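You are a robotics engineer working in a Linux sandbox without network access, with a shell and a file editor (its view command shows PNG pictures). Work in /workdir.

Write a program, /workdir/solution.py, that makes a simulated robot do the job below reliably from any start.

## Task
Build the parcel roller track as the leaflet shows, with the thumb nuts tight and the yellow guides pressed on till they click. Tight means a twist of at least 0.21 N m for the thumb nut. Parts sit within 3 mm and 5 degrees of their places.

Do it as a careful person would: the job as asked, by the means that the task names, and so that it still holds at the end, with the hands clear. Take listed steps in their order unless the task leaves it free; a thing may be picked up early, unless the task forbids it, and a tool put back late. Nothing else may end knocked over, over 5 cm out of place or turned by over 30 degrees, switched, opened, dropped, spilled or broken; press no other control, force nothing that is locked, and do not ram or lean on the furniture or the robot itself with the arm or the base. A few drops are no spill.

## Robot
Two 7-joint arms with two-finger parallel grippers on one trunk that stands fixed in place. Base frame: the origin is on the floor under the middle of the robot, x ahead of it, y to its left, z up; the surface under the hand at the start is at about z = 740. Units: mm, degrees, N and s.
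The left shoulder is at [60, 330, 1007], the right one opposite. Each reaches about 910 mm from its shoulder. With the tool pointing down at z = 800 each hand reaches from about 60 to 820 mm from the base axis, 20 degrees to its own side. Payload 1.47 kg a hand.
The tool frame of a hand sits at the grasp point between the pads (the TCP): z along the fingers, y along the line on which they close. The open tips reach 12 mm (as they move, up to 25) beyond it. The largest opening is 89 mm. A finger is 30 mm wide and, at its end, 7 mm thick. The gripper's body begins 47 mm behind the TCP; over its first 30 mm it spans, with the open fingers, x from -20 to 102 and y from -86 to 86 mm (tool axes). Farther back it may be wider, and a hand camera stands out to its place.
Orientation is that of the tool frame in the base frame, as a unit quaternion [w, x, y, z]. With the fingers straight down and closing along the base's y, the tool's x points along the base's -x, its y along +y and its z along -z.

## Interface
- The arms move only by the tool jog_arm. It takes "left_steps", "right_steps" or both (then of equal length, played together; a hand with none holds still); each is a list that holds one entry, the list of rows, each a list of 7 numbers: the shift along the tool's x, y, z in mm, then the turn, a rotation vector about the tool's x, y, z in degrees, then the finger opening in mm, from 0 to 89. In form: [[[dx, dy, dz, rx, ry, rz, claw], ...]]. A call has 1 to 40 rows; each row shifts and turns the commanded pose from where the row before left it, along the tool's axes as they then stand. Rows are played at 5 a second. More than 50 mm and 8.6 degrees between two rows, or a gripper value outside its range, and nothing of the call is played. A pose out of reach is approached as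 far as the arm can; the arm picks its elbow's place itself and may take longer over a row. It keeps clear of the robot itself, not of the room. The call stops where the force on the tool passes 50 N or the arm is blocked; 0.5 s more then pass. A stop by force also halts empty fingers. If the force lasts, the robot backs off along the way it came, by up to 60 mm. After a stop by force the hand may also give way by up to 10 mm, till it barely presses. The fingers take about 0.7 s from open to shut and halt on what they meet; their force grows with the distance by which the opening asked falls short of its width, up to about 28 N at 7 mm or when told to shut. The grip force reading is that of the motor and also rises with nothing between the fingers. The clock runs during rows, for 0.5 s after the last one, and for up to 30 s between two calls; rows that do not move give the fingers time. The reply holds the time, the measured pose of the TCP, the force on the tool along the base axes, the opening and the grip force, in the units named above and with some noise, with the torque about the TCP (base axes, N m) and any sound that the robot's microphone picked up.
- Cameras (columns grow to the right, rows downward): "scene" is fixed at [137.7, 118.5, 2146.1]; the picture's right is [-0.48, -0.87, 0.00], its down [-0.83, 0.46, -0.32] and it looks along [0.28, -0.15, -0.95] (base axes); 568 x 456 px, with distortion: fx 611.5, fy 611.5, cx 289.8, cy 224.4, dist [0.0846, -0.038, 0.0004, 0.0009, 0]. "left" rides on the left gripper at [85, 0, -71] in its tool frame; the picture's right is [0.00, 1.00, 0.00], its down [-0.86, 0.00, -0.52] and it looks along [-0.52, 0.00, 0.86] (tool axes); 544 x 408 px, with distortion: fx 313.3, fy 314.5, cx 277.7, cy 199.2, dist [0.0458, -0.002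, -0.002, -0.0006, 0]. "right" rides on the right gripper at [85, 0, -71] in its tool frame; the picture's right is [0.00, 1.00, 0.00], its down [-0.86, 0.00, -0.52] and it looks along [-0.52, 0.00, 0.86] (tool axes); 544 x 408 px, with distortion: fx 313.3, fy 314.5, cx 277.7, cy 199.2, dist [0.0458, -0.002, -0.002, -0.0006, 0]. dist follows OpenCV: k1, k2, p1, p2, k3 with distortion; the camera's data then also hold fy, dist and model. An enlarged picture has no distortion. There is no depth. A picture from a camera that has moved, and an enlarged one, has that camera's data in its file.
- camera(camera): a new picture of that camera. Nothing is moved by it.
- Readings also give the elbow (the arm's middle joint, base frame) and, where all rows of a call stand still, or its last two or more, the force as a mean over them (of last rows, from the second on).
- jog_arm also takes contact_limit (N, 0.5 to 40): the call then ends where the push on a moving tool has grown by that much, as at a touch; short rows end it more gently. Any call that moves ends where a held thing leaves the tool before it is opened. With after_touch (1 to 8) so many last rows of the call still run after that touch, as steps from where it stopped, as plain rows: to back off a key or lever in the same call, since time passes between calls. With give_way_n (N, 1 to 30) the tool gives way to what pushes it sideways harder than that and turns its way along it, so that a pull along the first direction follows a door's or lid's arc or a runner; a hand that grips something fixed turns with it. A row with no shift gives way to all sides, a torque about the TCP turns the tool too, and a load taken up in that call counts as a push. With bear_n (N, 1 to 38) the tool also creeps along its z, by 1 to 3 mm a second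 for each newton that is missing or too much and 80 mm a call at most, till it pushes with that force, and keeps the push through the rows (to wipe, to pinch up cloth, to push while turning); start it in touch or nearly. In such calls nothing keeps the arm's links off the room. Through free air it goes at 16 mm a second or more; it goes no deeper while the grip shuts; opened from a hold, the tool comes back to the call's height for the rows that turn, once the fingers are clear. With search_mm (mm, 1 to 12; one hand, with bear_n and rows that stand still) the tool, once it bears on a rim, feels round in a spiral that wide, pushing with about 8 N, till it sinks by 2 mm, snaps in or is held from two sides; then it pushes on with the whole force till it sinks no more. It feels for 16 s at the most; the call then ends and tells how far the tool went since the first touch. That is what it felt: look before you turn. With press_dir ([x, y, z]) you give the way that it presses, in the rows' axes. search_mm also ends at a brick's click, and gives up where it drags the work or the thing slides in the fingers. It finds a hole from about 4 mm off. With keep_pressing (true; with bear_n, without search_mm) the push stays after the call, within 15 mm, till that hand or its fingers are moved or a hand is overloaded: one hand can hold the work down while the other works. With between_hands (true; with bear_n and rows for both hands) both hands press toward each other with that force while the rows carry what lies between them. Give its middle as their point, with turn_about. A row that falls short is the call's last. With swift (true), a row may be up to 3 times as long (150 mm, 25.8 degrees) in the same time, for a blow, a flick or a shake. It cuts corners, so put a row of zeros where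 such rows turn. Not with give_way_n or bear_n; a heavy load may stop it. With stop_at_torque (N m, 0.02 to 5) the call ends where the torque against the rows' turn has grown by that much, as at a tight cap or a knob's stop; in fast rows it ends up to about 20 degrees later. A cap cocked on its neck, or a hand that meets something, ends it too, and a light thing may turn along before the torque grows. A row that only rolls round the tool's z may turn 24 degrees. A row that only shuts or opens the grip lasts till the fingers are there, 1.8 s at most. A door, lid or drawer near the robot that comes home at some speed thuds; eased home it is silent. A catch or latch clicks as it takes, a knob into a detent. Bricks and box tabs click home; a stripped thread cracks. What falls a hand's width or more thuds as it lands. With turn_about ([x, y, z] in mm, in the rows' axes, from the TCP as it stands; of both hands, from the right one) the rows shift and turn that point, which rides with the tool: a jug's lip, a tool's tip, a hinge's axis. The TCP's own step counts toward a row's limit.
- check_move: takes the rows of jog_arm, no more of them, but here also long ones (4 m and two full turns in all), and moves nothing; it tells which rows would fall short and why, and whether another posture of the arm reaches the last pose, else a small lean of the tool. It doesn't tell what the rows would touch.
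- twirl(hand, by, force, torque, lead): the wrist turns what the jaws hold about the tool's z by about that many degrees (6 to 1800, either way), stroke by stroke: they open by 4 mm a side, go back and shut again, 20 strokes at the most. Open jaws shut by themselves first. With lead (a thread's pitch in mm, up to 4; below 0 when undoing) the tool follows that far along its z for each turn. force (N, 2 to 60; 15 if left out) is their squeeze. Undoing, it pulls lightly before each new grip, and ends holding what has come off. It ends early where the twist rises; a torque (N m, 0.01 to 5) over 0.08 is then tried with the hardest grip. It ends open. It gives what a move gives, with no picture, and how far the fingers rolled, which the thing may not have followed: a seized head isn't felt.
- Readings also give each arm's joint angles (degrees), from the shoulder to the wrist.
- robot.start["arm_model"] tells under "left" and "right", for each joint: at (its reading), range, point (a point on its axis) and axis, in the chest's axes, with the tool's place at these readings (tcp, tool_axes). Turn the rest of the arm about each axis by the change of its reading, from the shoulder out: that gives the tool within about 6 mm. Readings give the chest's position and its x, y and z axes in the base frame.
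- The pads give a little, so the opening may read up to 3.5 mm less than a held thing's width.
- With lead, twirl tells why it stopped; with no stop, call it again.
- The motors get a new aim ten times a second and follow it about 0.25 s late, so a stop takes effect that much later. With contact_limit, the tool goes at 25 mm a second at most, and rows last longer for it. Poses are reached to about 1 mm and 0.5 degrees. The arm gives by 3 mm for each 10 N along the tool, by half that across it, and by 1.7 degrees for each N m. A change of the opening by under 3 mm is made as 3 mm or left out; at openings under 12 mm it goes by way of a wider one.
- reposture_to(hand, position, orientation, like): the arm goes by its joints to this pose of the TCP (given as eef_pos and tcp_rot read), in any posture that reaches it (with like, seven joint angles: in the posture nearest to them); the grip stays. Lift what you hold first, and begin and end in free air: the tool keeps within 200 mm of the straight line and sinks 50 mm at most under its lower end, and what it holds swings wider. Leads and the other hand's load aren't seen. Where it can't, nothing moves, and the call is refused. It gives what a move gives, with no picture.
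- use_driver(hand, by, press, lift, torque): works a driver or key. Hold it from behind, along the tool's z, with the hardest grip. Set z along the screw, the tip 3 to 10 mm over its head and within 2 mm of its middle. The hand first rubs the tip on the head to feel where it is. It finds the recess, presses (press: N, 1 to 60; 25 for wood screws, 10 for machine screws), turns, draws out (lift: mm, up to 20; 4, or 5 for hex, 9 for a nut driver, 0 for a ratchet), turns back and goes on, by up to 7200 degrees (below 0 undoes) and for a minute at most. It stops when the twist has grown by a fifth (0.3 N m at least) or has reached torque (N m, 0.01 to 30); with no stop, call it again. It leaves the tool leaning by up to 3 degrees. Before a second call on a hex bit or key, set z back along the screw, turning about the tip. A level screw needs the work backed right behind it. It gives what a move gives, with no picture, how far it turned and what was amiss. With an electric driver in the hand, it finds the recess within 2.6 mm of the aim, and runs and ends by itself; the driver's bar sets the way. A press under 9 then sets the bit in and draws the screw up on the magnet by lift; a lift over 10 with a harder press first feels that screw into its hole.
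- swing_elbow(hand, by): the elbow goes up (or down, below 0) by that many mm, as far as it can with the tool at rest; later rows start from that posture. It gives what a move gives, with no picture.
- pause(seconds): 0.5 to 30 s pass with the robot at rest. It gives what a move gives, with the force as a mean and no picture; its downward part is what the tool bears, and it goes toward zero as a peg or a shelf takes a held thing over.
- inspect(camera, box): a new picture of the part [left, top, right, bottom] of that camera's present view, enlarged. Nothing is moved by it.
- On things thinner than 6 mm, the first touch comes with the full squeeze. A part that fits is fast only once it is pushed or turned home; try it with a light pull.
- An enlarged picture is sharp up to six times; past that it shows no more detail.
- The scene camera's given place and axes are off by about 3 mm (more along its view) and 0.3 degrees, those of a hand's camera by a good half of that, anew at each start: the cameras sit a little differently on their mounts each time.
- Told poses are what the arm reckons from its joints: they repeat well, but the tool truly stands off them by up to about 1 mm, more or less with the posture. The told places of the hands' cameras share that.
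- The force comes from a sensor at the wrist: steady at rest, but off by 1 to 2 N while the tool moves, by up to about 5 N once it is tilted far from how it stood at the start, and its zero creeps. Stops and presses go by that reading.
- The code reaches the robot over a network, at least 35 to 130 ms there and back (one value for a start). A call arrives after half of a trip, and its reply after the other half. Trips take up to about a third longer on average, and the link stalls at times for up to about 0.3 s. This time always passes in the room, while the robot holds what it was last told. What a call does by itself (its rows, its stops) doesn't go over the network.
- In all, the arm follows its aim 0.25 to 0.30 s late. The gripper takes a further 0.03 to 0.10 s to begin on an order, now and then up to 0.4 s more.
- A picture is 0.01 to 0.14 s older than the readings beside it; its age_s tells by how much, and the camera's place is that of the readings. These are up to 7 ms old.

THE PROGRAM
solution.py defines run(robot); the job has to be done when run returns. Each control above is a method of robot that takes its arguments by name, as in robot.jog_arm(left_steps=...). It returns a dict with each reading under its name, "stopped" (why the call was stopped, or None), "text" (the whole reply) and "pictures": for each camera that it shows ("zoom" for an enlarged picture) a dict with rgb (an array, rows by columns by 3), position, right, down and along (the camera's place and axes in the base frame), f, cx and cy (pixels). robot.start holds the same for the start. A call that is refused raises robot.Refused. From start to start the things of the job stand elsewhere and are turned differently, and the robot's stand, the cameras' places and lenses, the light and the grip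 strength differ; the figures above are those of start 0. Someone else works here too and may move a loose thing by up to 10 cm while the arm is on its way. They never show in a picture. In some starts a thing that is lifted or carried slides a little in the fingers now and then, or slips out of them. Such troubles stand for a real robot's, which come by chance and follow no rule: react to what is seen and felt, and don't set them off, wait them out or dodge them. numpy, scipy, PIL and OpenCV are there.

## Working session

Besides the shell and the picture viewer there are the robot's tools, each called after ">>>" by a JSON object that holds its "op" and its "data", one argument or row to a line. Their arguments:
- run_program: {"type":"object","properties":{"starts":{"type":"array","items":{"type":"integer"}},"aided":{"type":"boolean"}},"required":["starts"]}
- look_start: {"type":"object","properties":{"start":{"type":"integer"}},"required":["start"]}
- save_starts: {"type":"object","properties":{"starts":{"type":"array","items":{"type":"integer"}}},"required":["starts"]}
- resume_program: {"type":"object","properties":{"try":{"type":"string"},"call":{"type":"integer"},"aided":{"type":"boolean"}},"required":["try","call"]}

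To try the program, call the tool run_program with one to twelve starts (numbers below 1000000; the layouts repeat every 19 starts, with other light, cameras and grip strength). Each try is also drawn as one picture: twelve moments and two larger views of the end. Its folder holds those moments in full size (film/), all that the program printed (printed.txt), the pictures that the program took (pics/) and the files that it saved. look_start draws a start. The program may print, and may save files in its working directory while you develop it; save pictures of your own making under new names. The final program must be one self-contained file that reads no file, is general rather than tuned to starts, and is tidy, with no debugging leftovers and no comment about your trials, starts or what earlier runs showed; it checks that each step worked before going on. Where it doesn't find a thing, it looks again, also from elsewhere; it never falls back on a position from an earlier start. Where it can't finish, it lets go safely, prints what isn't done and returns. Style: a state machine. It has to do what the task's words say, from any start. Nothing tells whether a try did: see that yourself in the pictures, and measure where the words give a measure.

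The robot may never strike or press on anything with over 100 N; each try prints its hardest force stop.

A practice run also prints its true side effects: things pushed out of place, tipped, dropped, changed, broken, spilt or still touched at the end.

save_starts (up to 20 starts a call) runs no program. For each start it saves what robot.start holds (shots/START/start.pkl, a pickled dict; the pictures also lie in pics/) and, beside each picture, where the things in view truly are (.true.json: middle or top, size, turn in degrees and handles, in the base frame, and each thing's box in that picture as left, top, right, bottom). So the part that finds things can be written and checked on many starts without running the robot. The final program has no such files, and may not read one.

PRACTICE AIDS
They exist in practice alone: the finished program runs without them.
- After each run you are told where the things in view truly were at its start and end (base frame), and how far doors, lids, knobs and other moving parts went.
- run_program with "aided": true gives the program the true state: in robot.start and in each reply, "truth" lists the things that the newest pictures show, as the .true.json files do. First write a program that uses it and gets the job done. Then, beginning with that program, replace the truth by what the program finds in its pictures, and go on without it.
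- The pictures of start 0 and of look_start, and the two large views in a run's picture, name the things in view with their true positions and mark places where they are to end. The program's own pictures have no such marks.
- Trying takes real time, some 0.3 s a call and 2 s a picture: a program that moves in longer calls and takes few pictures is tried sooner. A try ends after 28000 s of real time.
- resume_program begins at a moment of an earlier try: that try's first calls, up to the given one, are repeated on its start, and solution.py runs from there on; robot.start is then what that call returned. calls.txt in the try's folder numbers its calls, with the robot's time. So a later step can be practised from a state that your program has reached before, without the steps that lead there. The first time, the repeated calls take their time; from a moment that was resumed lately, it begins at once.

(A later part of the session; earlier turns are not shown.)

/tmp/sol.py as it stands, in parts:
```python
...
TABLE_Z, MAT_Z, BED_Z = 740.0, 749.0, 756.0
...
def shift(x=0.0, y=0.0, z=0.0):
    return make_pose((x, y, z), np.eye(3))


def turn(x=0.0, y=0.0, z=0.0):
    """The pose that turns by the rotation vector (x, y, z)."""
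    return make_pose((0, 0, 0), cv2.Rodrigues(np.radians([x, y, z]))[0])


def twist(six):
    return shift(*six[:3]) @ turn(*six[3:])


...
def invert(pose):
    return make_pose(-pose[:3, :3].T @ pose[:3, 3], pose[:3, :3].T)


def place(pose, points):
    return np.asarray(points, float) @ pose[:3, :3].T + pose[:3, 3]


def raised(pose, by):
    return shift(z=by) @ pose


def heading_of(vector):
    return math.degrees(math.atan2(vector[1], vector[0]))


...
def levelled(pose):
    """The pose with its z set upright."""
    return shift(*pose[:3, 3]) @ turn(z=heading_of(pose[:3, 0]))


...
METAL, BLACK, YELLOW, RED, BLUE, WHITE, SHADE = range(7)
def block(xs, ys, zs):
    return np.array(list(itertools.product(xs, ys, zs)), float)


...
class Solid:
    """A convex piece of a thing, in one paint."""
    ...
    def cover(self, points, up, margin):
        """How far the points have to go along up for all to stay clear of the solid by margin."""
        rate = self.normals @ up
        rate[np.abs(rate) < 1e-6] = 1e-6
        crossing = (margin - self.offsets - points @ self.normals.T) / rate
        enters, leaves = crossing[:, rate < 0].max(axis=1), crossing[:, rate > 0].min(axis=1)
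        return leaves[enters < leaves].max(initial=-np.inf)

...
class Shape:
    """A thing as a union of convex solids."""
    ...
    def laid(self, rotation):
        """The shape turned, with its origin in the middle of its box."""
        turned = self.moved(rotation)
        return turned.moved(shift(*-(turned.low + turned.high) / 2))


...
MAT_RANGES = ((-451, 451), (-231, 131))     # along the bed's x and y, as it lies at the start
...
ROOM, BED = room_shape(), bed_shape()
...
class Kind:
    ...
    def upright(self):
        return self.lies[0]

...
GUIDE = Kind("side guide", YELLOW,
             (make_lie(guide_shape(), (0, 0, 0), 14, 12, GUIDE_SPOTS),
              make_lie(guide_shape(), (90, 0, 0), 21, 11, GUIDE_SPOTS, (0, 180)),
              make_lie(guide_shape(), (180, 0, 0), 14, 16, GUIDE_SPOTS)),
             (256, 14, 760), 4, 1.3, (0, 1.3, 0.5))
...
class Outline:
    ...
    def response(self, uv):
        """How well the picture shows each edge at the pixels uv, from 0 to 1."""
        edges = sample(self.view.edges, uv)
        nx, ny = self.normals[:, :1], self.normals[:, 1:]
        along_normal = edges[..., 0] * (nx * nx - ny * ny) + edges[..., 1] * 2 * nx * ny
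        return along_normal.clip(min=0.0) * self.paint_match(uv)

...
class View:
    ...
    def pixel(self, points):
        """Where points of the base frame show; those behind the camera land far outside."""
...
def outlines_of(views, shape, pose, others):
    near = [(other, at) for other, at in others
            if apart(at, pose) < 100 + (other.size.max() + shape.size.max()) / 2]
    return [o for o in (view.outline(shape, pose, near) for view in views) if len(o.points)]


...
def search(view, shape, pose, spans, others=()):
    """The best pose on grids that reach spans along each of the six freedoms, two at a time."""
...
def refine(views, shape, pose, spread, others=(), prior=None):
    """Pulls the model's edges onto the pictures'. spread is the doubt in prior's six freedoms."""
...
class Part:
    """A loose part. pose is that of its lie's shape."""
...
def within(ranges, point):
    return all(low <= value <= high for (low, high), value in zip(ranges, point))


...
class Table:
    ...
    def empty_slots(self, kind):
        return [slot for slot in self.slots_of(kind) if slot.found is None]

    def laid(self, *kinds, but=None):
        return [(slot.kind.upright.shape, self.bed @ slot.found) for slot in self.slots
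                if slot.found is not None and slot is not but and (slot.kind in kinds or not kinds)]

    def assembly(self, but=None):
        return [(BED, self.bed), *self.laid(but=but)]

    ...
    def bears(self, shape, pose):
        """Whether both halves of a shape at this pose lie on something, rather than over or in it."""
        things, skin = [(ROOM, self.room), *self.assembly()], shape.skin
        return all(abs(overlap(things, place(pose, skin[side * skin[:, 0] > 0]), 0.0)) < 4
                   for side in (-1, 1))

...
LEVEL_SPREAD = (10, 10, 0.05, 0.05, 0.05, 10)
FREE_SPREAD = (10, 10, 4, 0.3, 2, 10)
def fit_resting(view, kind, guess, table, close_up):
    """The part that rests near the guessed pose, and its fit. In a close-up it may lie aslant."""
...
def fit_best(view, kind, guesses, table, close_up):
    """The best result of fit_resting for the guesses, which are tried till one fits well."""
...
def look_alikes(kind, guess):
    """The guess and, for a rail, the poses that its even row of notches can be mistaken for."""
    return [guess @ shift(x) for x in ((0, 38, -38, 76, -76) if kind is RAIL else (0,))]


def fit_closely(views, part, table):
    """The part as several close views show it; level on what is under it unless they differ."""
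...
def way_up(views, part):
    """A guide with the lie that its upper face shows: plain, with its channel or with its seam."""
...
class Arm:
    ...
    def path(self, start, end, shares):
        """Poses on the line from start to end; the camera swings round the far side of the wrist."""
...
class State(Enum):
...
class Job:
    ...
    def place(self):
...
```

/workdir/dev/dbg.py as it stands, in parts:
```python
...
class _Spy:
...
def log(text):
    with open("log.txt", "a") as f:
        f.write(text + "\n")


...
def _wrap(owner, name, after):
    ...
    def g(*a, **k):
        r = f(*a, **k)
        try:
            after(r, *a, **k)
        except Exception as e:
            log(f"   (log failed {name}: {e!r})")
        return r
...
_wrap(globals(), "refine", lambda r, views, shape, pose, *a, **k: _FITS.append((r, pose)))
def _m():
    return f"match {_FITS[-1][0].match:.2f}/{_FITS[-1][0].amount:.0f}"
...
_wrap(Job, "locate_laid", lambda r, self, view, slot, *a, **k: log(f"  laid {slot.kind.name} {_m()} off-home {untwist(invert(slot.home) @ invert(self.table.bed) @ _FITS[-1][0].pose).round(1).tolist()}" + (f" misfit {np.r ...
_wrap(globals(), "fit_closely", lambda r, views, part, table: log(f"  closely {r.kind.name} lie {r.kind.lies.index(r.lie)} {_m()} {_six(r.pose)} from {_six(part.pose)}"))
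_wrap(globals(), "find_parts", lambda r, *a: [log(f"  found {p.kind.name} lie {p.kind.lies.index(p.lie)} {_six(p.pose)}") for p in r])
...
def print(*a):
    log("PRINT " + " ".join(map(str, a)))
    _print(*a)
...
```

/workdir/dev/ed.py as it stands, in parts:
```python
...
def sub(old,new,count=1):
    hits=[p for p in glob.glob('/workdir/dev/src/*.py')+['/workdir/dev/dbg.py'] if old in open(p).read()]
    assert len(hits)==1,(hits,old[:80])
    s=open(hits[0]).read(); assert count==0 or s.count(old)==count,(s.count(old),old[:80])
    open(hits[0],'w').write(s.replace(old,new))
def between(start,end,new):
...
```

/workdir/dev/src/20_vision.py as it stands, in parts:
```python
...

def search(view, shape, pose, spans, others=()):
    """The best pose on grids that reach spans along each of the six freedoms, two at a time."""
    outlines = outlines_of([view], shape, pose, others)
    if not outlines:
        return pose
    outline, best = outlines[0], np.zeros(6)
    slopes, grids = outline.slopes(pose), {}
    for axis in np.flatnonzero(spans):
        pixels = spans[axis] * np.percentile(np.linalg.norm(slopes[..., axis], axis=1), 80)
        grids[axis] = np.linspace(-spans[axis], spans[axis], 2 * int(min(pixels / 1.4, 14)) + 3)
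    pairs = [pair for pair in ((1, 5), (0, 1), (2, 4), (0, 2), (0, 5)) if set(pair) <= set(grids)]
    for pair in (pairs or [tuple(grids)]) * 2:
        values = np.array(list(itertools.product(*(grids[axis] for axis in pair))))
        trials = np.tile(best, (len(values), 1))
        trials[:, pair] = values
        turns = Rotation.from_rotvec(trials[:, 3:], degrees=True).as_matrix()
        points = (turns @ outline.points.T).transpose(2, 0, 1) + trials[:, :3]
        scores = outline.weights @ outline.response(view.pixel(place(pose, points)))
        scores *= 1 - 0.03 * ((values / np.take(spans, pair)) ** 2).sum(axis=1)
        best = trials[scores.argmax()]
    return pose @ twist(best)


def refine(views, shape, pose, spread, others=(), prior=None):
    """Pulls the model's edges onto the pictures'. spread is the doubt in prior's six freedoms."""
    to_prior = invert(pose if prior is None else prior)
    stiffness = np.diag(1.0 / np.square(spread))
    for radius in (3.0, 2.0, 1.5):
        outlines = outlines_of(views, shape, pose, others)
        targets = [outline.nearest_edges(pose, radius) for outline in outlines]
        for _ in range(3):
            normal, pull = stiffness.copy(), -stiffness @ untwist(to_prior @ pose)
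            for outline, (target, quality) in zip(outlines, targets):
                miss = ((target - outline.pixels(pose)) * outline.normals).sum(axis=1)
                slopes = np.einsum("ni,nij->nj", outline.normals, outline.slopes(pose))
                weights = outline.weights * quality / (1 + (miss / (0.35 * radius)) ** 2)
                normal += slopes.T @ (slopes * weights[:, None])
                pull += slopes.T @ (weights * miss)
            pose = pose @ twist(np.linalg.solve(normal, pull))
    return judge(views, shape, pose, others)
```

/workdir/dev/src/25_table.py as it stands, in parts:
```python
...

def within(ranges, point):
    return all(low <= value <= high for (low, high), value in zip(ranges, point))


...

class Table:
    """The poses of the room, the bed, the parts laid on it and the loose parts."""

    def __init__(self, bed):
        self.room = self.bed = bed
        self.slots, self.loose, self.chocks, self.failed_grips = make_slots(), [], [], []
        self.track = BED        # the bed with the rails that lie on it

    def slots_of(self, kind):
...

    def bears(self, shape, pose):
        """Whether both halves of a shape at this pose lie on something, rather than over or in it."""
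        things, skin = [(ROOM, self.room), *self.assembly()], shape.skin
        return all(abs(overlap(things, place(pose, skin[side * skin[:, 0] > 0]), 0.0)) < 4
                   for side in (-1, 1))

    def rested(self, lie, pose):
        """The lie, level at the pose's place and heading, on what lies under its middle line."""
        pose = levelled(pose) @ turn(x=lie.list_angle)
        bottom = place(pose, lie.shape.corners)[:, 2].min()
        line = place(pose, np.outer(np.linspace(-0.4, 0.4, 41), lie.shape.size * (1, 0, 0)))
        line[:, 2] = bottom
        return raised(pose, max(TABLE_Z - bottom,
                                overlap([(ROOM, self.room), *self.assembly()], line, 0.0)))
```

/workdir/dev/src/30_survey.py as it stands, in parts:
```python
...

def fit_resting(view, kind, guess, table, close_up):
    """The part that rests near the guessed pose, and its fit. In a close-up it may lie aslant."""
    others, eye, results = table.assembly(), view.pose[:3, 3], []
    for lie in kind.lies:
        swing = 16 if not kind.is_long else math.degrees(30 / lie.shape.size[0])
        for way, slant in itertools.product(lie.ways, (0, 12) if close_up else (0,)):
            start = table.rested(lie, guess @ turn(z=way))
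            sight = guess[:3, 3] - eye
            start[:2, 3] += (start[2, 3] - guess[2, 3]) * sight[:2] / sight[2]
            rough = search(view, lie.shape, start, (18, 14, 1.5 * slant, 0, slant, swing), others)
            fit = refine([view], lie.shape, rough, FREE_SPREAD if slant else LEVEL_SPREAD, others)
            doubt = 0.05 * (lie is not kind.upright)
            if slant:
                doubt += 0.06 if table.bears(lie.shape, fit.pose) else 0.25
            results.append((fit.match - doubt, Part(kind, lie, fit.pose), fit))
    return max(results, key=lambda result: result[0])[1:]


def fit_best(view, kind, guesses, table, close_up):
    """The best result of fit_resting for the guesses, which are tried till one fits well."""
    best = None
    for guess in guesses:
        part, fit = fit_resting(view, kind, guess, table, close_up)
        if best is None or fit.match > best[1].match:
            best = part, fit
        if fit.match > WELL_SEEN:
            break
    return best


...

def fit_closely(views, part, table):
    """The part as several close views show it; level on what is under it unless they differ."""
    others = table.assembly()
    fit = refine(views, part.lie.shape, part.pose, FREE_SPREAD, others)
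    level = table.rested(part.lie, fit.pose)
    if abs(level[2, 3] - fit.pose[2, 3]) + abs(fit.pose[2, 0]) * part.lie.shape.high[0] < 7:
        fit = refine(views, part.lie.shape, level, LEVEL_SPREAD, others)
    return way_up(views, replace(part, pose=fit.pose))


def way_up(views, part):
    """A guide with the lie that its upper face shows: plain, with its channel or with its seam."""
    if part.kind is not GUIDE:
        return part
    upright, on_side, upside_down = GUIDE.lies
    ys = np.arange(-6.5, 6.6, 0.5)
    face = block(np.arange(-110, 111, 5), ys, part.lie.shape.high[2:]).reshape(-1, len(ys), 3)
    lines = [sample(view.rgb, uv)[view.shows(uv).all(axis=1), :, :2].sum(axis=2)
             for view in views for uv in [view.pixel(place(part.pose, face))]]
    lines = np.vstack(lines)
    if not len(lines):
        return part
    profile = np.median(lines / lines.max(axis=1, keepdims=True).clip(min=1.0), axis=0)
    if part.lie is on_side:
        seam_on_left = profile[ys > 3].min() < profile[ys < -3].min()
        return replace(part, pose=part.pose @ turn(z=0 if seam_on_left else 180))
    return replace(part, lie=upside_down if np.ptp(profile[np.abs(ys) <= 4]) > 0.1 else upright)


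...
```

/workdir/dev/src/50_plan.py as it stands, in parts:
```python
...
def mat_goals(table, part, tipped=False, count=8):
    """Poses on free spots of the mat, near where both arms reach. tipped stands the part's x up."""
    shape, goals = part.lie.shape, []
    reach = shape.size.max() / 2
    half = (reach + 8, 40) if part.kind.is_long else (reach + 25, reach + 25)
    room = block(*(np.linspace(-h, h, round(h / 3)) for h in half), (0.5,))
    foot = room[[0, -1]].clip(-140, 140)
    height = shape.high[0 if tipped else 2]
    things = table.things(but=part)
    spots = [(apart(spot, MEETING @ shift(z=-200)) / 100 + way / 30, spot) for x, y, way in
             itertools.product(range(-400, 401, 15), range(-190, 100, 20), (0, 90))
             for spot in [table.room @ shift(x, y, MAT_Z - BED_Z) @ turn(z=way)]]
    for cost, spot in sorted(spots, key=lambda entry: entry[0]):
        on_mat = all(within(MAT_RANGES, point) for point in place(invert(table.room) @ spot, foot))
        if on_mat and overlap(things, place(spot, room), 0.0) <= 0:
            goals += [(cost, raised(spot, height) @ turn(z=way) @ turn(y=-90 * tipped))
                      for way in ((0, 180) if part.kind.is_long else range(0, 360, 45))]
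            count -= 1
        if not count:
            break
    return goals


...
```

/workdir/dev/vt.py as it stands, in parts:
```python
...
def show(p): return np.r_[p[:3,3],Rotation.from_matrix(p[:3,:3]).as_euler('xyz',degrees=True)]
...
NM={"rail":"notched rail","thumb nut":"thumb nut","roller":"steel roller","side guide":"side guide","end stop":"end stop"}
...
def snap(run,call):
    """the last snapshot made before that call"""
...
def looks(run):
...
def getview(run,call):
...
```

```bash
cd /workdir; cp -r dev/src /tmp/src_020; cat > /tmp/e1.py <<'E'
import sys; sys.path.insert(0,'/workdir/dev')
from ed import *
# ---- resting poses ----
between('def within(ranges, point):','class Table:','''def within(ranges, points):
    return np.all([(low <= points[..., axis]) & (points[..., axis] <= high)
                   for axis, (low, high) in enumerate(ranges)], axis=0)


def overlap(things, points, margin, way=(0, 0, 1)):
    """How far the points have to go along way to clear the (shape, pose) pairs; below 0 they are clear."""
    most = -np.inf
    for shape, pose in things:
        local, up = place(invert(pose), points), way @ pose[:3, :3]
        reach = margin + 1 + 60 * math.hypot(*up[:2])
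        near = local[np.all((local > shape.low - (reach, reach, np.inf))
                            & (local < shape.high + (reach, reach, 200)), axis=1)]
        if len(near):
            most = max(most, *(solid.cover(near, up, margin) for solid in shape.solids))
    return most


''')
between('    def bears(self, shape, pose):',None,'''    def bears(self, shape, pose):
        """Whether both halves of a shape at this pose lie on something, rather than over or in it."""
        things, skin = [(ROOM, self.room), *self.assembly()], shape.skin
        return all(-4 < overlap(things, place(pose, skin[side * skin[:, 0] > 0]), 0.0) < 5.5
                   for side in (-1, 1))

    def over_bed(self, points):
        return within(zip(BED.low[:2], BED.high[:2]), place(invert(self.bed), points))

    def grounded(self, lie, pose):
        """The lie at the pose's place and heading on the table, mat or bed; over a step it slopes."""
        pose = levelled(pose)
        xs = np.linspace(-1, 1, 60) * lie.shape.high[0]
        line = place(pose, np.outer(xs, (1, 0, 0)))
        ground = np.select([self.over_bed(line), within(MAT_RANGES, place(invert(self.room), line))],
                           [BED_Z, MAT_Z], TABLE_Z)
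        slopes = (ground[30:] - ground[:30, None]) / (xs[30:] - xs[:30, None])
        middles = ground[:30, None] - slopes * xs[:30, None]
        pitch = np.clip(math.degrees(math.atan(slopes.flat[middles.argmax()])), -8, 8)
        leaning = turn(x=lie.list_angle)
        pose[2, 3] = middles.max() - place(leaning, lie.shape.corners)[:, 2].min()
        return pose @ turn(y=-pitch) @ leaning

    def rests(self, part, eye):
        """The poses in which a part may rest, given where the eye sees it.

        It is on the ground, on top of what is built, or in an empty place.
        """
        seen, shape = part.pose[:3, 3], part.lie.shape
        sight = (eye - seen) / (eye[2] - seen[2])
        rest = part.pose
        for _ in range(3):
            rest = self.grounded(part.lie, rest)
            rest[:3, 3] = seen + (rest[2, 3] - seen[2]) * sight
        found = [rest]
        keel = np.outer(np.linspace(-0.8, 0.8, 41), (shape.high[0], 0, 0)) + (0, 0, shape.low[2])
        rise = overlap(self.assembly(), place(levelled(rest), keel), 0.0, sight)
        if rise > 5:
            found.append(shift(*rise * sight) @ levelled(rest) @ turn(x=part.lie.list_angle))
        for slot in self.empty_slots(part.kind) if part.lie is part.kind.upright else ():
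            seat = raised(self.bed @ slot.home, part.kind.proud)
            there = seen + (seat[2, 3] - seen[2]) * sight
            if math.dist(there, seat[:3, 3]) < 20:
                found.append(shift(*there) @ turn(z=heading_of(part.pose[:3, 0])))
        return found
''')
between('def fit_resting(view','def fit_best(','''def fit_resting(view, kind, guess, table, close_up):
    """The part that rests near the guessed pose, and its fit. In a close-up it may lie aslant."""
    others, eye, results = table.assembly(), view.pose[:3, 3], []
    for lie in kind.lies:
        swing = 16 if not kind.is_long else math.degrees(30 / lie.shape.size[0])
        starts = [start for way in lie.ways
                  for start in table.rests(Part(kind, lie, levelled(guess) @ turn(z=way)), eye)]
        for start, slant in itertools.product(starts, (0, 12) if close_up else (0,)):
            rough = search([view], lie.shape, start, (18, 14, 1.5 * slant, 0, slant, swing), others)
            fit = refine([view], lie.shape, rough, FREE_SPREAD if slant else LEVEL_SPREAD, others)
            doubt = 0.05 * (lie is not kind.upright)
            if slant:
                doubt += 0.06 if table.bears(lie.shape, fit.pose) else 0.25
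            results.append((fit.match - doubt, Part(kind, lie, fit.pose), fit))
    return max(results, key=lambda result: result[0])[1:]


''')
between('def fit_closely(','def way_up(','''def fit_closely(views, part, table):
    """The part as close views show it, and its fit; at a plain rest unless it is far from any."""
    shape, others = part.lie.shape, table.assembly()

    def sag(rest):
        return abs(rest[2, 3] - part.pose[2, 3]) + abs(rest[2, 0] - part.pose[2, 0]) * shape.high[0]

    rest = min(table.rests(part, views[0].pose[:3, 3]), key=sag)
    start, spread = (rest, LEVEL_SPREAD) if sag(rest) < 10 else (part.pose, FREE_SPREAD)
    fit = refine(views, shape, search(views, shape, start, (5, 5, 0, 0, 0, 2), others), spread, others)
    return way_up(views, replace(part, pose=fit.pose)), fit


''')
between('def search(view, shape','def refine(','''def search(views, shape, pose, spans, others=()):
    """The best pose on grids that reach spans along each of the six freedoms, two at a time."""
    outlines = outlines_of(views, shape, pose, others)
    if not outlines:
        return pose
    slopes, grids, best = np.vstack([outline.slopes(pose) for outline in outlines]), {}, np.zeros(6)
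    for axis in np.flatnonzero(spans):
        pixels = spans[axis] * np.percentile(np.linalg.norm(slopes[..., axis], axis=1), 80)
        grids[axis] = np.linspace(-spans[axis], spans[axis], 2 * int(min(pixels / 1.4, 14)) + 3)
    pairs = [pair for pair in ((1, 5), (0, 1), (2, 4), (0, 2), (0, 5)) if set(pair) <= set(grids)]
    for pair in (pairs or [tuple(grids)]) * 2:
        values = np.array(list(itertools.product(*(grids[axis] for axis in pair))))
        trials = np.tile(best, (len(values), 1))
        trials[:, pair] = values
        turns = Rotation.from_rotvec(trials[:, 3:], degrees=True).as_matrix()
        scores = 0.0
        for outline in outlines:
            points = (turns @ outline.points.T).transpose(2, 0, 1) + trials[:, :3]
            scores += outline.weights @ outline.response(outline.view.pixel(place(pose, points)))
        scores *= 1 - 0.03 * ((values / np.take(spans, pair)) ** 2).sum(axis=1)
        best = trials[scores.argmax()]
    return pose @ twist(best)


''')
import re,glob
for p in glob.glob('/workdir/dev/src/*.py'):
    s=open(p).read(); open(p,'w').write(s.replace('search(view,','search([view],'))
sub("on_mat = all(within(MAT_RANGES, point) for point in place(invert(table.room) @ spot, foot))","on_mat = within(MAT_RANGES, place(invert(table.room) @ spot, foot)).all()")
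E
python /tmp/e1.py; grep -n 'search(' dev/src/*.py | cut -c1-170; cat /tmp/t4.py; cat /tmp/t3.py 2>/dev/null | head -30; ls /tmp/*.py
```

```text
dev/src/20_vision.py:212:def search(views, shape, pose, spans, others=()):
dev/src/30_survey.py:73:            rough = search([view], BED, pose @ turn(z=way), (15, 15, 0, 0, 0, 4))
dev/src/30_survey.py:91:            rough = search([view], lie.shape, start, (18, 14, 1.5 * slant, 0, slant, swing), others)
dev/src/30_survey.py:126:    fit = refine(views, shape, search(views, shape, start, (5, 5, 0, 0, 0, 2), others), spread, others)
dev/src/40_arm.py:117:            self.clicks += bool(re.search("heard.*(snap|click)", self.reading["text"]))
dev/src/40_arm.py:188:        rough = search([view], OPEN_FINGER_TIPS, nominal, (6, 6, 6, 0, 0, 0))
dev/src/60_job.py:130:        rough = search([view], table.track, prior, (reach, reach, 0, 0, 0, reach / 4), others)
dev/src/60_job.py:149:            rough = search([view], lie.shape, kept.pose, (along, 1.5, 12, 0, 10, 0))
dev/src/60_job.py:161:        rough = search([view], shape, expected, (6, 6, 0, 0, 0, 30 if slot.kind is NUT else 2), others)
dev/src/60_job.py:269:        rough = search([view], shape, part.pose, (5, 5, 0, 0, 0, 2), others)
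import sys; sys.path.insert(0,'/workdir/dev')
from vt import *
import time, sol
def scenes():
    for s in (6,16,18):
        d=pickle.load(open(f'runs/013_start{s}/scene.pkl','rb')); yield s,stitch(d[0]['pictures']['scene'],[r['pictures']['zoom'] for r in d[1:]]),d[0]['truth']
    for s,D in datas(): yield s,unpack(D['scene']),D['truth']
of=sol.fit_resting
def spy(view,k,g,*a):
    p,F=of(view,k,g,*a); tr=np.array([x['centre'] for x in truth if x['name']==NM[k.name]]); e=np.linalg.norm((tr-F.pose[:3,3])[:,:2],axis=1).min()
    log.setdefault(k.name,[]).append(f"{F.match:.2f}"+('' if p.lie is k.upright else f'L{k.lies.index(p.lie)}')+(f'({e:.0f})' if e>2.5 else '')); return p,F
sol.fit_resting=spy
for s,v,truth in scenes():
    t=time.time(); B=find_bed(v); v.pose=truebed(s)@invert(B)@v.pose; T=Table(truebed(s)); log={}
    P=find_parts(v,T,[]); bad=[p.kind.name for p in P if np.linalg.norm(np.array([x['centre'] for x in truth if x['name']==NM[p.kind.name]])[:,:2]-p.pose[:2,3],axis=1).min()>6]
    print(s,len(P),bad,f'{time.time()-t:.0f}s')
    for k,l in log.items(): print('    ',k,*l)
    ims=globals().setdefault('ims',[])
    if s in (14,4,18): ims.append(draw(v,[(p.lie.shape,p.pose) for p in P if p.kind is ROLLER],2,30))
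    if s==16: ims.append(draw(v,[(p.lie.shape,p.pose) for p in P if p.kind in (RAIL,GUIDE)],2,30))
sheet(ims,2,cell=(800,650))
import sys; sys.path.insert(0,'/workdir/dev')
from vt import *
P='runs/006_start0/pics/'
for a,b in (('003_right','005_zoom'),('003_right','008_zoom'),('021_right','022_zoom'),('021_right','023_zoom'),('042_right','043_zoom'),('047_left','048_zoom'),('047_left','049_zoom')):
    n=View(load(P+a+'.png')); z=View(load(P+b+'.png')); h,w=z.rgb.shape[:2]
    u,v=np.meshgrid(np.arange(w),np.arange(h)); d=np.stack([(u-z.centre[0])/z.focus[0],(v-z.centre[1])/z.focus[1],np.ones(u.shape)],-1)*200
    uv=n.pixel(place(z.pose,d)).astype(np.float32); im=cv2.remap(n.rgb,uv,None,cv2.INTER_CUBIC).mean(2)
    k=z.focus[0]/n.focus[0]; zi=cv2.GaussianBlur(z.rgb.mean(2),(0,0),k*.9)
    W=np.eye(2,3,dtype=np.float32); c,W=cv2.findTransformECC(zi[20:-20,20:-20],im[20:-20,20:-20],W,cv2.MOTION_TRANSLATION); print(a,b,round(k,1),round(c,3),W[:,2]/k)
/tmp/b.py
/tmp/b2.py
/tmp/c.py
/tmp/e1.py
/tmp/e2.py
/tmp/e3.py
/tmp/e4.py
/tmp/e5.py
/tmp/g1.py
/tmp/g2.py
/tmp/g3.py
/tmp/g4.py
/tmp/g5.py
/tmp/g6.py
/tmp/g7.py
/tmp/h.py
/tmp/h2.py
/tmp/h3.py
/tmp/j1.py
/tmp/j2.py
/tmp/n.py
/tmp/r.py
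/tmp/s.py
/tmp/sol.py
/tmp/t1.py
/tmp/t2.py
/tmp/t3.py
/tmp/t4.py
/tmp/t5.py
/tmp/t6.py
/tmp/t7.py
/tmp/t8.py
/tmp/t9.py
/tmp/tp.py
/tmp/v.py
```

```bash
cd /workdir; cat > /tmp/e2.py <<'E'
import sys; sys.path.insert(0,'/workdir/dev')
from ed import *
between('def fit_resting(view','def fit_best(','''def best_fit(views, starts, spans, table):
    """The part that fits best within spans (x, y, heading) of one of the starts, and its fit.

    starts holds (part, slant) pairs; one with a slant may leave its rest, and counts for less.
    """
    others, results, (x, y, swing) = table.assembly(), [], spans
    for part, slant in starts:
        shape = part.lie.shape
        rough = search(views, shape, part.pose, (x, y, 1.5 * slant, 0, slant, swing), others)
        fit = refine(views, shape, rough, FREE_SPREAD if slant else LEVEL_SPREAD, others)
        doubt = 0.05 * (part.lie is not part.kind.upright)
        if slant:
            doubt += 0.06 if table.bears(shape, fit.pose) else 0.25
        results.append((fit.match - doubt, replace(part, pose=fit.pose), fit))
    return max(results, key=lambda result: result[0])[1:]


def fit_resting(view, kind, guess, table, close_up):
    """The part that rests near the guessed pose in any of its lies, and its fit."""
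    starts = [(rest, slant) for lie in kind.lies for way in lie.ways
              for rest in table.rests(Part(kind, lie, levelled(guess) @ turn(z=way)), view.pose[:3, 3])
              for slant in ((0, 12) if close_up else (0,))]
    swing = math.degrees(30 / kind.upright.shape.size[0]) if kind.is_long else 16
    return best_fit([view], starts, (18, 14, swing), table)


''')
between('def fit_closely(','def way_up(','''def fit_closely(views, part, table):
    """A part that is known to a few mm as close views show it."""
    starts = [(rest, 0) for rest in table.rests(part, views[0].pose[:3, 3])] + [(part, 5)]
    return way_up(views, best_fit(views, starts, (5, 5, 2), table)[0])


''')
sub('''        """The poses in which a part may rest, given where the eye sees it.

        It is on the ground, on top of what is built, or in an empty place.
        """''','''        """The part, where the eye sees it: on the ground, on what is built, or in an empty place."""''')
sub('''                found.append(shift(*there) @ turn(z=heading_of(part.pose[:3, 0])))
        return found''','''                found.append(shift(*there) @ turn(z=heading_of(part.pose[:3, 0])))
        return [replace(part, pose=pose) for pose in found]''')
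sub('''lambda r, views, part, table: log(f"  closely {r.kind.name} lie {r.kind.lies.index(r.lie)} {_m()} ''','''lambda r, views, part, table: log(f"  closely {r.kind.name} lie {r.kind.lies.index(r.lie)} match {_BEST[-1].match:.2f}/{_BEST[-1].amount:.0f} ''')
sub('''def _m():''','''_BEST = []
_wrap(globals(), "best_fit", lambda r, *a: _BEST.append(r[1]))
def _m():''')
E
python /tmp/e2.py
cat > dev/relook.py <<'E'
# LOOK and APPROACH again, offline, against the truth
import sys,time; sys.path.insert(0,'/workdir/dev')
from vt import *
import sol
B=[]; ob=sol.best_fit
def bf(*a):
    r=ob(*a); B.append(r[1]); return r
sol.best_fit=bf
kinds=sys.argv[1].split(',')
for run in sys.argv[2:]:
  q=None
  for c in looks(run):
    job,state=snap(run,c)
    if state not in (State.LOOK,State.APPROACH) or not any(k in job.part.kind.name for k in kinds): continue
    v=getview(run,c); T=job.table; k=job.part.kind; t0=time.time()
    if state is State.LOOK:
        p,f=fit_best(v,k,look_alikes(k,job.part.pose),T,True); q=sol.fit_closely([v],p,T); cu=v; m=f.match
    else:
        if q is None: continue
        shape=q.lie.shape; f=refine([v],shape,search([v],shape,q.pose,(5,5,0,0,0,2),T.assembly()),(3,*LEVEL_SPREAD[1:]),T.assembly()); m=f.match
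        q=sol.fit_closely([cu,v],replace(q,pose=f.pose),T)
    tr=min((t for t in v.truth if NM[k.name]==t['name']),key=lambda t:math.dist(t['centre'],q.pose[:3,3]),default=None)
    print(run[-7:],c,state.name[:4],k.name[-5:],f'{m:.2f} {B[-1].match:.2f} L{k.lies.index(q.lie)}',show(q.pose).round(1),'err',(q.pose[:3,3]-tr['centre']).round(1) if tr else None,tr and tr.get('tilt'),f'{time.time()-t0:.1f}s')
E
python dev/relook.py guide 020_start5 020_start11 020_start4 020_start1
```

```text
_start5 286 LOOK guide 0.71 0.74 L0 [ 621.6 -478.1  757.5    0.     3.2  -14.6] err [-0.4 -1.1 -0.5] 11 0.7s
_start5 288 APPR guide 0.45 0.63 L0 [ 621.6 -478.   757.7    0.     3.2  -14.7] err [-0.4 -1.  -0.3] 11 0.2s
_start5 313 LOOK guide 0.48 0.47 L1 [642.  -16.3 762.7   0.    0.  -89.7] err [ -8.   -4.3 -32.3] 0 0.9s
_start5 329 LOOK guide 0.68 0.68 L0 [649.8  -9.8 795.8   0.   -0.7 -89.4] err [-0.2  2.2  0.8] 0 1.0s
_start5 345 LOOK guide 0.52 0.52 L1 [642.3 -20.4 762.7   0.   -0.  -89.7] err [ -7.7  -8.4 -32.3] 0 0.9s
_start5 361 LOOK guide 0.54 0.54 L1 [642.3 -18.1 762.7  -0.   -0.  -89.7] err [ -7.7  -6.1 -32.3] 0 0.9s
_start5 377 LOOK guide 0.69 0.69 L1 [642.3 -14.9 762.7  -0.    0.  -89.7] err [ -7.7  -2.9 -32.3] 0 0.8s
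_start5 393 LOOK guide 0.41 0.51 L0 [640.7   8.  766.5  -0.    0.  -89.7] err [ -9.3  20.  -28.5] 0 0.8s
_start5 409 LOOK guide 0.43 0.69 L0 [640.6   7.  766.5   0.    0.  -89.6] err [ -9.4  19.  -28.5] 0 0.9s
_start5 425 LOOK guide 0.67 0.66 L1 [642.2 -14.9 762.7   0.    0.  -89.6] err [ -7.8  -2.9 -32.3] 0 0.8s
start11 293 LOOK guide 0.81 0.81 L0 [ 708.  -455.5  758.7    0.    -0.7    9.5] err [-1.   0.5 -0.3] 0 0.6s
start11 295 APPR guide 0.89 0.82 L0 [ 708.  -455.6  758.9    0.    -0.7    9.6] err [-1.   0.4 -0.1] 0 0.1s
start11 317 LOOK guide 0.52 0.51 L2 [ 704.6 -558.7  750.5   -0.    -0.    -8.8] err [-0.4  1.3  0.5] 180 0.6s
start11 319 APPR guide 0.58 0.41 L2 [ 704.7 -559.   750.5   -0.     0.    -8.5] err [-0.3  1.   0.5] 180 0.2s
start11 339 LOOK guide 0.81 0.82 L0 [494.7  -0.3 756.7  -0.    1.2 -90.3] err [-2.3  0.7 -2.3] 0 0.7s
start11 341 APPR guide 0.85 0.79 L0 [494.3   0.8 757.5  -0.    0.  -90.4] err [-2.7  1.8 -1.5] 0 0.2s
start11 353 LOOK guide 0.80 0.81 L0 [494.4  -1.3 756.5  -0.    2.  -90. ] err [-2.6 -0.3 -2.5] 0 0.7s
start11 355 APPR guide 0.82 0.81 L0 [494.2   0.2 757.1  -0.    0.3 -90.2] err [-2.8  1.2 -1.9] 0 0.2s
start11 367 LOOK guide 0.80 0.81 L0 [495.4   1.4 756.8  -0.    1.2 -89.7] err [-2.6  0.4 -2.2] 0 0.8s
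start11 369 APPR guide 0.86 0.79 L0 [495.    2.5 757.5  -0.    0.  -89.8] err [-3.   1.5 -1.5] 0 0.2s
start11 381 LOOK guide 0.81 0.81 L0 [494.8  -0.9 757.   -0.    1.2 -89.9] err [-2.2  0.1 -2. ] 0 0.8s
start11 383 APPR guide 0.86 0.80 L0 [494.5   0.3 757.6  -0.   -0.  -90.1] err [-2.5  1.3 -1.4] 0 0.2s
start11 395 LOOK guide 0.79 0.79 L0 [495.6  -0.2 757.   -0.    1.2 -90. ] err [-2.4 -0.2 -2. ] 0 0.8s
start11 397 APPR guide 0.85 0.79 L0 [495.3   0.9 757.7  -0.    0.  -90.1] err [-2.7  0.9 -1.3] 0 0.2s
start11 409 LOOK guide 0.81 0.82 L0 [494.7  -0.4 756.9  -0.    1.3 -90.2] err [-2.3 -0.4 -2.1] 0 0.8s
start11 411 APPR guide 0.85 0.82 L0 [494.6   0.5 757.3  -0.    0.4 -90.4] err [-2.4  0.5 -1.7] 0 0.2s
start11 423 LOOK guide 0.60 0.80 L0 [494.5   2.3 757.6  -0.   -0.2 -90. ] err [-2.5  1.3 -1.4] 0 0.8s
start11 425 APPR guide 0.87 0.77 L0 [494.1   2.6 758.2  -0.   -0.5 -89.9] err [-2.9  1.6 -0.8] 0 0.2s
start11 437 LOOK guide 0.80 0.80 L0 [494.9   2.1 756.8  -0.    1.2 -90.3] err [-2.1  0.1 -2.2] 0 0.8s
start11 439 APPR guide 0.85 0.81 L0 [494.8   3.  757.2  -0.    0.2 -90.4] err [-2.2  1.  -1.8] 0 0.2s
_start4 360 LOOK guide 0.71 0.72 L0 [ 584.8 -425.5  758.    -0.     0.2   -0.1] err [-0.2 -0.5 -1. ] 0 0.7s
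_start4 362 APPR guide 0.84 0.76 L0 [ 584.7 -425.5  758.    -0.     0.1   -0. ] err [-0.3 -0.5 -1. ] 0 0.2s
_start4 383 LOOK guide 0.78 0.78 L1 [ 564.9 -543.1  746.     0.    -0.7    3.3] err [-1.1 -0.1 -1. ] 90 0.6s
_start4 385 APPR guide 0.81 0.78 L1 [ 565.9 -543.   745.5    0.     0.3    3.4] err [-0.1  0.  -1.5] 90 0.2s
_start4 406 LOOK guide 0.78 0.78 L1 [ 557.5 -429.6  754.5    0.    -0.5   27.9] err [-1.5 -0.6 -1.5] 90 0.8s
_start4 408 APPR guide 0.80 0.75 L1 [ 558.3 -429.   754.     0.     0.5   28. ] err [-0.7 -0.  -2. ] 90 0.2s
_start4 428 LOOK guide 0.76 0.73 L0 [444.7  -8.3 757.9   0.   -1.   89.9] err [ 0.7 -1.3 -1.1] 0 0.8s
_start4 430 APPR guide 0.76 0.77 L0 [444.7  -7.8 758.3   0.   -0.4  89.8] err [ 0.7 -0.8 -0.7] 0 0.2s
_start1 304 LOOK guide 0.58 0.58 L0 [ 782.  -353.1  759.5   -0.    -0.    -0.3] err [-0.  -0.1  0.5] 0 0.7s
_start1 306 APPR guide 0.88 0.68 L0 [ 782.4 -352.8  759.5   -0.    -0.    -0.4] err [0.4 0.2 0.5] 0 0.2s
_start1 329 LOOK guide 0.64 0.62 L0 [ 685.5 -325.2  759.5   -0.    -0.     0. ] err [ 0.5 -0.2  0.5] 0 0.8s
_start1 331 APPR guide 0.79 0.71 L0 [ 686.6 -324.8  757.7   -0.     0.9    0.1] err [ 1.6  0.2 -1.3] 0 0.2s
```

```bash
cd /workdir; cat > /tmp/g8.py <<'E'
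import sys,time; sys.path.insert(0,'/workdir/dev')
from vt import *
import sol
data=[]
for run in ('020_start5','020_start11','020_start4','020_start1','019_start1','019_start11','019_start4','019_start9'):
  q=None
  for c in looks(run):
    try: job,state=snap(run,c)
    except Exception as e: continue
    if state not in (State.LOOK,State.APPROACH) or job.part.kind is not GUIDE: continue
    v=getview(run,c); T=job.table
    if state is State.LOOK: cu=v; continue
    tr=min((t for t in v.truth if 'guide' in t['name']),key=lambda t:math.dist(t['centre'],job.part.pose[:3,3]))
    if tr['tilt'] in (0,180,90) and not (run=='020_start11' and c>350) and tr['centre'][2]<765: data.append((run,c,cu,v,job.part,tr))
print(len(data)); print(data[0][-1])
def model(w,h,L,ch):
    ends=(-L,L)
    bar=np.vstack([block(ends,(-w,w),(5.5,h-ch)),block((-L+ch,L-ch),(-w+ch,w-ch),(h,))]) if ch else block(ends,(-w,w),(5.5,h))
    return Shape([Solid(YELLOW,bar),*(Solid(YELLOW,block(ends,(4.3*s,w*s),(0,6))) for s in (-1,1))])
for w,h,L,ch in [(6.7,21,127.7,0),(6.4,21,127.7,0),(6.1,21,127.7,0),(6.7,20,127.7,0),(6.7,19,127.7,0),(6.4,20,127.7,0),(6.7,21,127.2,0),(6.7,21,126.7,0),(7,21,128,1),(7,21,128,1.5),(6.7,21,127.7,1)]:
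    sh=model(w,h,L,ch); out=[]
    for run,c,cu,v,part,tr in data:
        s=sh.laid(turn(x=tr['tilt'])); base=740 if tr['centre'][2]<752 else 749
        pose=levelled(part.pose); pose[2,3]=base+s.high[2]
        f=refine([cu,v],s,search([cu,v],s,pose,(5,5,0,0,0,2)),LEVEL_SPREAD); g=refine([cu,v],s,f.pose,FREE_SPREAD)
        out.append((f.match,g.match,g.pose[2,3]-pose[2,3]))
    out=np.array(out); print((w,h,L,ch),out.mean(0),out[:,0].round(2),out[:,2].round(1))
E
python /tmp/g8.py
```

```text
21
{'name': 'side guide', 'centre': [709.0, -456.0, 759.0], 'size': [256.0, 14.0, 21.0], 'yaw': -170.0, 'tilt': 0, 'foot_top_z': [749.0, 770.0]}
(6.7, 21, 127.7, 0) [ 0.61  0.74 -1.01] [0.75 0.41 0.47 0.49 0.68 0.37 0.67 0.69 0.65 0.69 0.36 0.75 0.5  0.72 0.65 0.69 0.69 0.65 0.46 0.71 0.75] [-0.7  1.3 -1.8 -1.5 -1.2 -1.6 -1.1 -0.9 -1.6 -1.4 -1.3  0.7 -1.5 -1.2 -1.2 -1.2 -1.2 -1.1 -1.3 -0.9 -0.9]
(6.4, 21, 127.7, 0) [0.65 0.68 0.35] [0.7  0.44 0.49 0.49 0.72 0.54 0.67 0.68 0.65 0.68 0.39 0.7  0.51 0.78 0.76 0.77 0.75 0.75 0.69 0.73 0.74] [ 4.9  1.3  0.8 -0.3 -0.6 -1.1 -0.1 -0.5 -0.5  3.1 -0.5  2.1  0.5 -0.6 -0.6 -0.6 -0.6 -0.5 -0.7  0.2  1.5]
(6.1, 21, 127.7, 0) [0.62 0.63 1.71] [0.5  0.42 0.43 0.42 0.74 0.64 0.55 0.57 0.59 0.59 0.38 0.62 0.46 0.81 0.8  0.81 0.78 0.79 0.77 0.64 0.64] [ 9.   4.3  1.9  2.4  0.  -0.5 -1.4 -0.3  0.8  8.2  3.8  0.4  2.4  0.  -0.  -0.   0.   0.1 -0.1  1.6  3.4]
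(6.7, 20, 127.7, 0) [0.62 0.65 0.39] [0.81 0.47 0.62 0.75 0.54 0.39 0.76 0.73 0.7  0.76 0.49 0.68 0.77 0.58 0.53 0.56 0.57 0.51 0.36 0.72 0.74] [ 0.2  0.  -0.8 -0.5  3.2  2.1 -0.1  0.1 -0.6 -0.6 -1.   1.7 -0.5 -0.9 -0.4 -0.7 -0.4  2.8  4.7  0.1 -0.1]
(6.7, 19, 127.7, 0) [ 0.53  0.63 -0.05] [0.81 0.43 0.79 0.72 0.31 0.28 0.61 0.48 0.48 0.77 0.48 0.52 0.75 0.5  0.45 0.47 0.46 0.43 0.2  0.54 0.58] [ 1.   0.3  0.2  0.5 -1.6 -1.6  0.9  1.   0.3  0.3 -0.1  2.7  0.4 -1.2 -1.2 -1.2 -1.2 -1.1 -1.5  1.1  0.8]
(6.4, 20, 127.7, 0) [0.64 0.64 1.13] [0.75 0.51 0.64 0.75 0.54 0.49 0.73 0.71 0.69 0.74 0.54 0.65 0.77 0.59 0.59 0.6  0.59 0.56 0.53 0.71 0.72] [ 5.6  1.   0.6  0.6  3.7  2.3  0.7  0.4  0.5  4.  -0.3  3.   0.6 -0.4 -0.4 -0.3 -0.4 -0.3 -0.9  1.2  2.3]
(6.7, 21, 127.2, 0) [ 0.72  0.74 -0.55] [0.82 0.47 0.59 0.69 0.77 0.73 0.77 0.71 0.7  0.76 0.49 0.71 0.72 0.78 0.77 0.78 0.79 0.79 0.73 0.76 0.78] [-0.2 -0.2 -1.2 -1.  -0.3 -0.9 -0.5 -0.1 -1.3 -0.7 -0.9  1.2 -1.  -0.6 -0.6 -0.6 -0.5 -0.5 -0.6 -0.4 -0.5]
(6.7, 21, 126.7, 0) [ 0.69  0.72 -0.15] [0.81 0.45 0.68 0.73 0.6  0.71 0.75 0.47 0.63 0.77 0.49 0.66 0.76 0.73 0.75 0.75 0.78 0.79 0.79 0.68 0.69] [ 0.4  0.3 -0.8 -0.8  0.6 -0.2 -0.2 -2.3 -1.1  0.1  0.4  1.2 -0.8  0.   0.   0.   0.1  0.1  0.  -0.  -0.1]
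(7, 21, 128, 1) [ 0.5   0.64 -1.42] [0.7  0.3  0.38 0.57 0.37 0.44 0.65 0.63 0.59 0.65 0.37 0.65 0.56 0.44 0.39 0.38 0.4  0.39 0.43 0.66 0.66] [-2.   1.7 -2.3 -2.2 -2.2 -2.  -1.5 -1.2 -2.2 -1.6  1.2  0.2 -2.1 -2.  -2.1 -2.1 -2.1 -2.   0.4 -1.5 -2.3]
(7, 21, 128, 1.5) [ 0.47  0.57 -1.09] [0.58 0.3  0.46 0.57 0.35 0.35 0.59 0.47 0.52 0.57 0.37 0.57 0.55 0.48 0.38 0.37 0.39 0.38 0.43 0.56 0.58] [-1.7  1.7 -1.1 -1.8 -2.2 -1.3 -1.1  0.7 -1.9 -0.9  1.2  0.1 -1.7 -2.  -2.1 -2.1 -2.1 -2.   0.5 -1.  -2. ]
(6.7, 21, 127.7, 1) [ 0.62  0.7  -0.47] [0.76 0.41 0.56 0.7  0.65 0.35 0.73 0.63 0.66 0.72 0.36 0.68 0.7  0.69 0.62 0.67 0.65 0.62 0.46 0.71 0.72] [ 0.3  1.3 -0.8 -0.5 -1.  -1.5 -0.   0.4 -0.7 -0.3 -1.3  1.6 -0.6 -1.1 -1.1 -1.1 -1.1 -1.  -1.3  0.1  0.1]
```

```bash
cd /workdir; sed -i 's/^for w,h,L,ch in .*/for w,h,L,ch in [(6.55,21,127.1,0),(6.55,20.6,127.1,0),(6.7,20.6,127.1,0),(6.4,20.6,127.1,0),(6.55,20.6,127.3,0),(6.55,20.3,127.3,0)]:/' /tmp/g8.py; python /tmp/g8.py | cut -c1-170
```

```text
21
{'name': 'side guide', 'centre': [709.0, -456.0, 759.0], 'size': [256.0, 14.0, 21.0], 'yaw': -170.0, 'tilt': 0, 'foot_top_z': [749.0, 770.0]}
(6.55, 21, 127.1, 0) [0.73 0.75 0.05] [0.81 0.5  0.61 0.71 0.74 0.76 0.78 0.69 0.71 0.78 0.52 0.72 0.75 0.79 0.8  0.8  0.81 0.81 0.79 0.77 0.77] [ 1.5  0.1 -0.5 -0.3  0.2
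(6.55, 20.6, 127.1, 0) [0.72 0.74 0.41] [0.81 0.5  0.71 0.75 0.71 0.72 0.76 0.64 0.68 0.79 0.52 0.7  0.79 0.76 0.78 0.78 0.79 0.79 0.76 0.73 0.73] [ 1.7  0.1 -0.2  0.1  0
(6.7, 20.6, 127.1, 0) [ 0.71  0.72 -0.09] [0.82 0.47 0.68 0.75 0.72 0.72 0.75 0.64 0.66 0.77 0.5  0.69 0.77 0.76 0.77 0.77 0.78 0.77 0.73 0.74 0.73] [ 0.3  0.  -0.7 -0.5 
(6.4, 20.6, 127.1, 0) [0.71 0.72 1.03] [0.76 0.51 0.71 0.74 0.7  0.72 0.72 0.63 0.66 0.75 0.54 0.67 0.78 0.76 0.78 0.77 0.78 0.78 0.77 0.72 0.72] [4.9 0.7 0.3 0.6 1.1 0.5
(6.55, 20.6, 127.3, 0) [0.73 0.73 0.2 ] [0.8  0.5  0.66 0.74 0.73 0.7  0.78 0.7  0.71 0.77 0.53 0.71 0.78 0.77 0.77 0.77 0.78 0.78 0.73 0.75 0.75] [ 1.6  0.2 -0.4 -0.1  0
(6.55, 20.3, 127.3, 0) [0.7  0.71 0.45] [0.81 0.49 0.72 0.77 0.68 0.68 0.76 0.67 0.67 0.78 0.53 0.69 0.78 0.71 0.72 0.72 0.74 0.73 0.69 0.72 0.72] [ 1.9 -0.  -0.1  0.2  1
```

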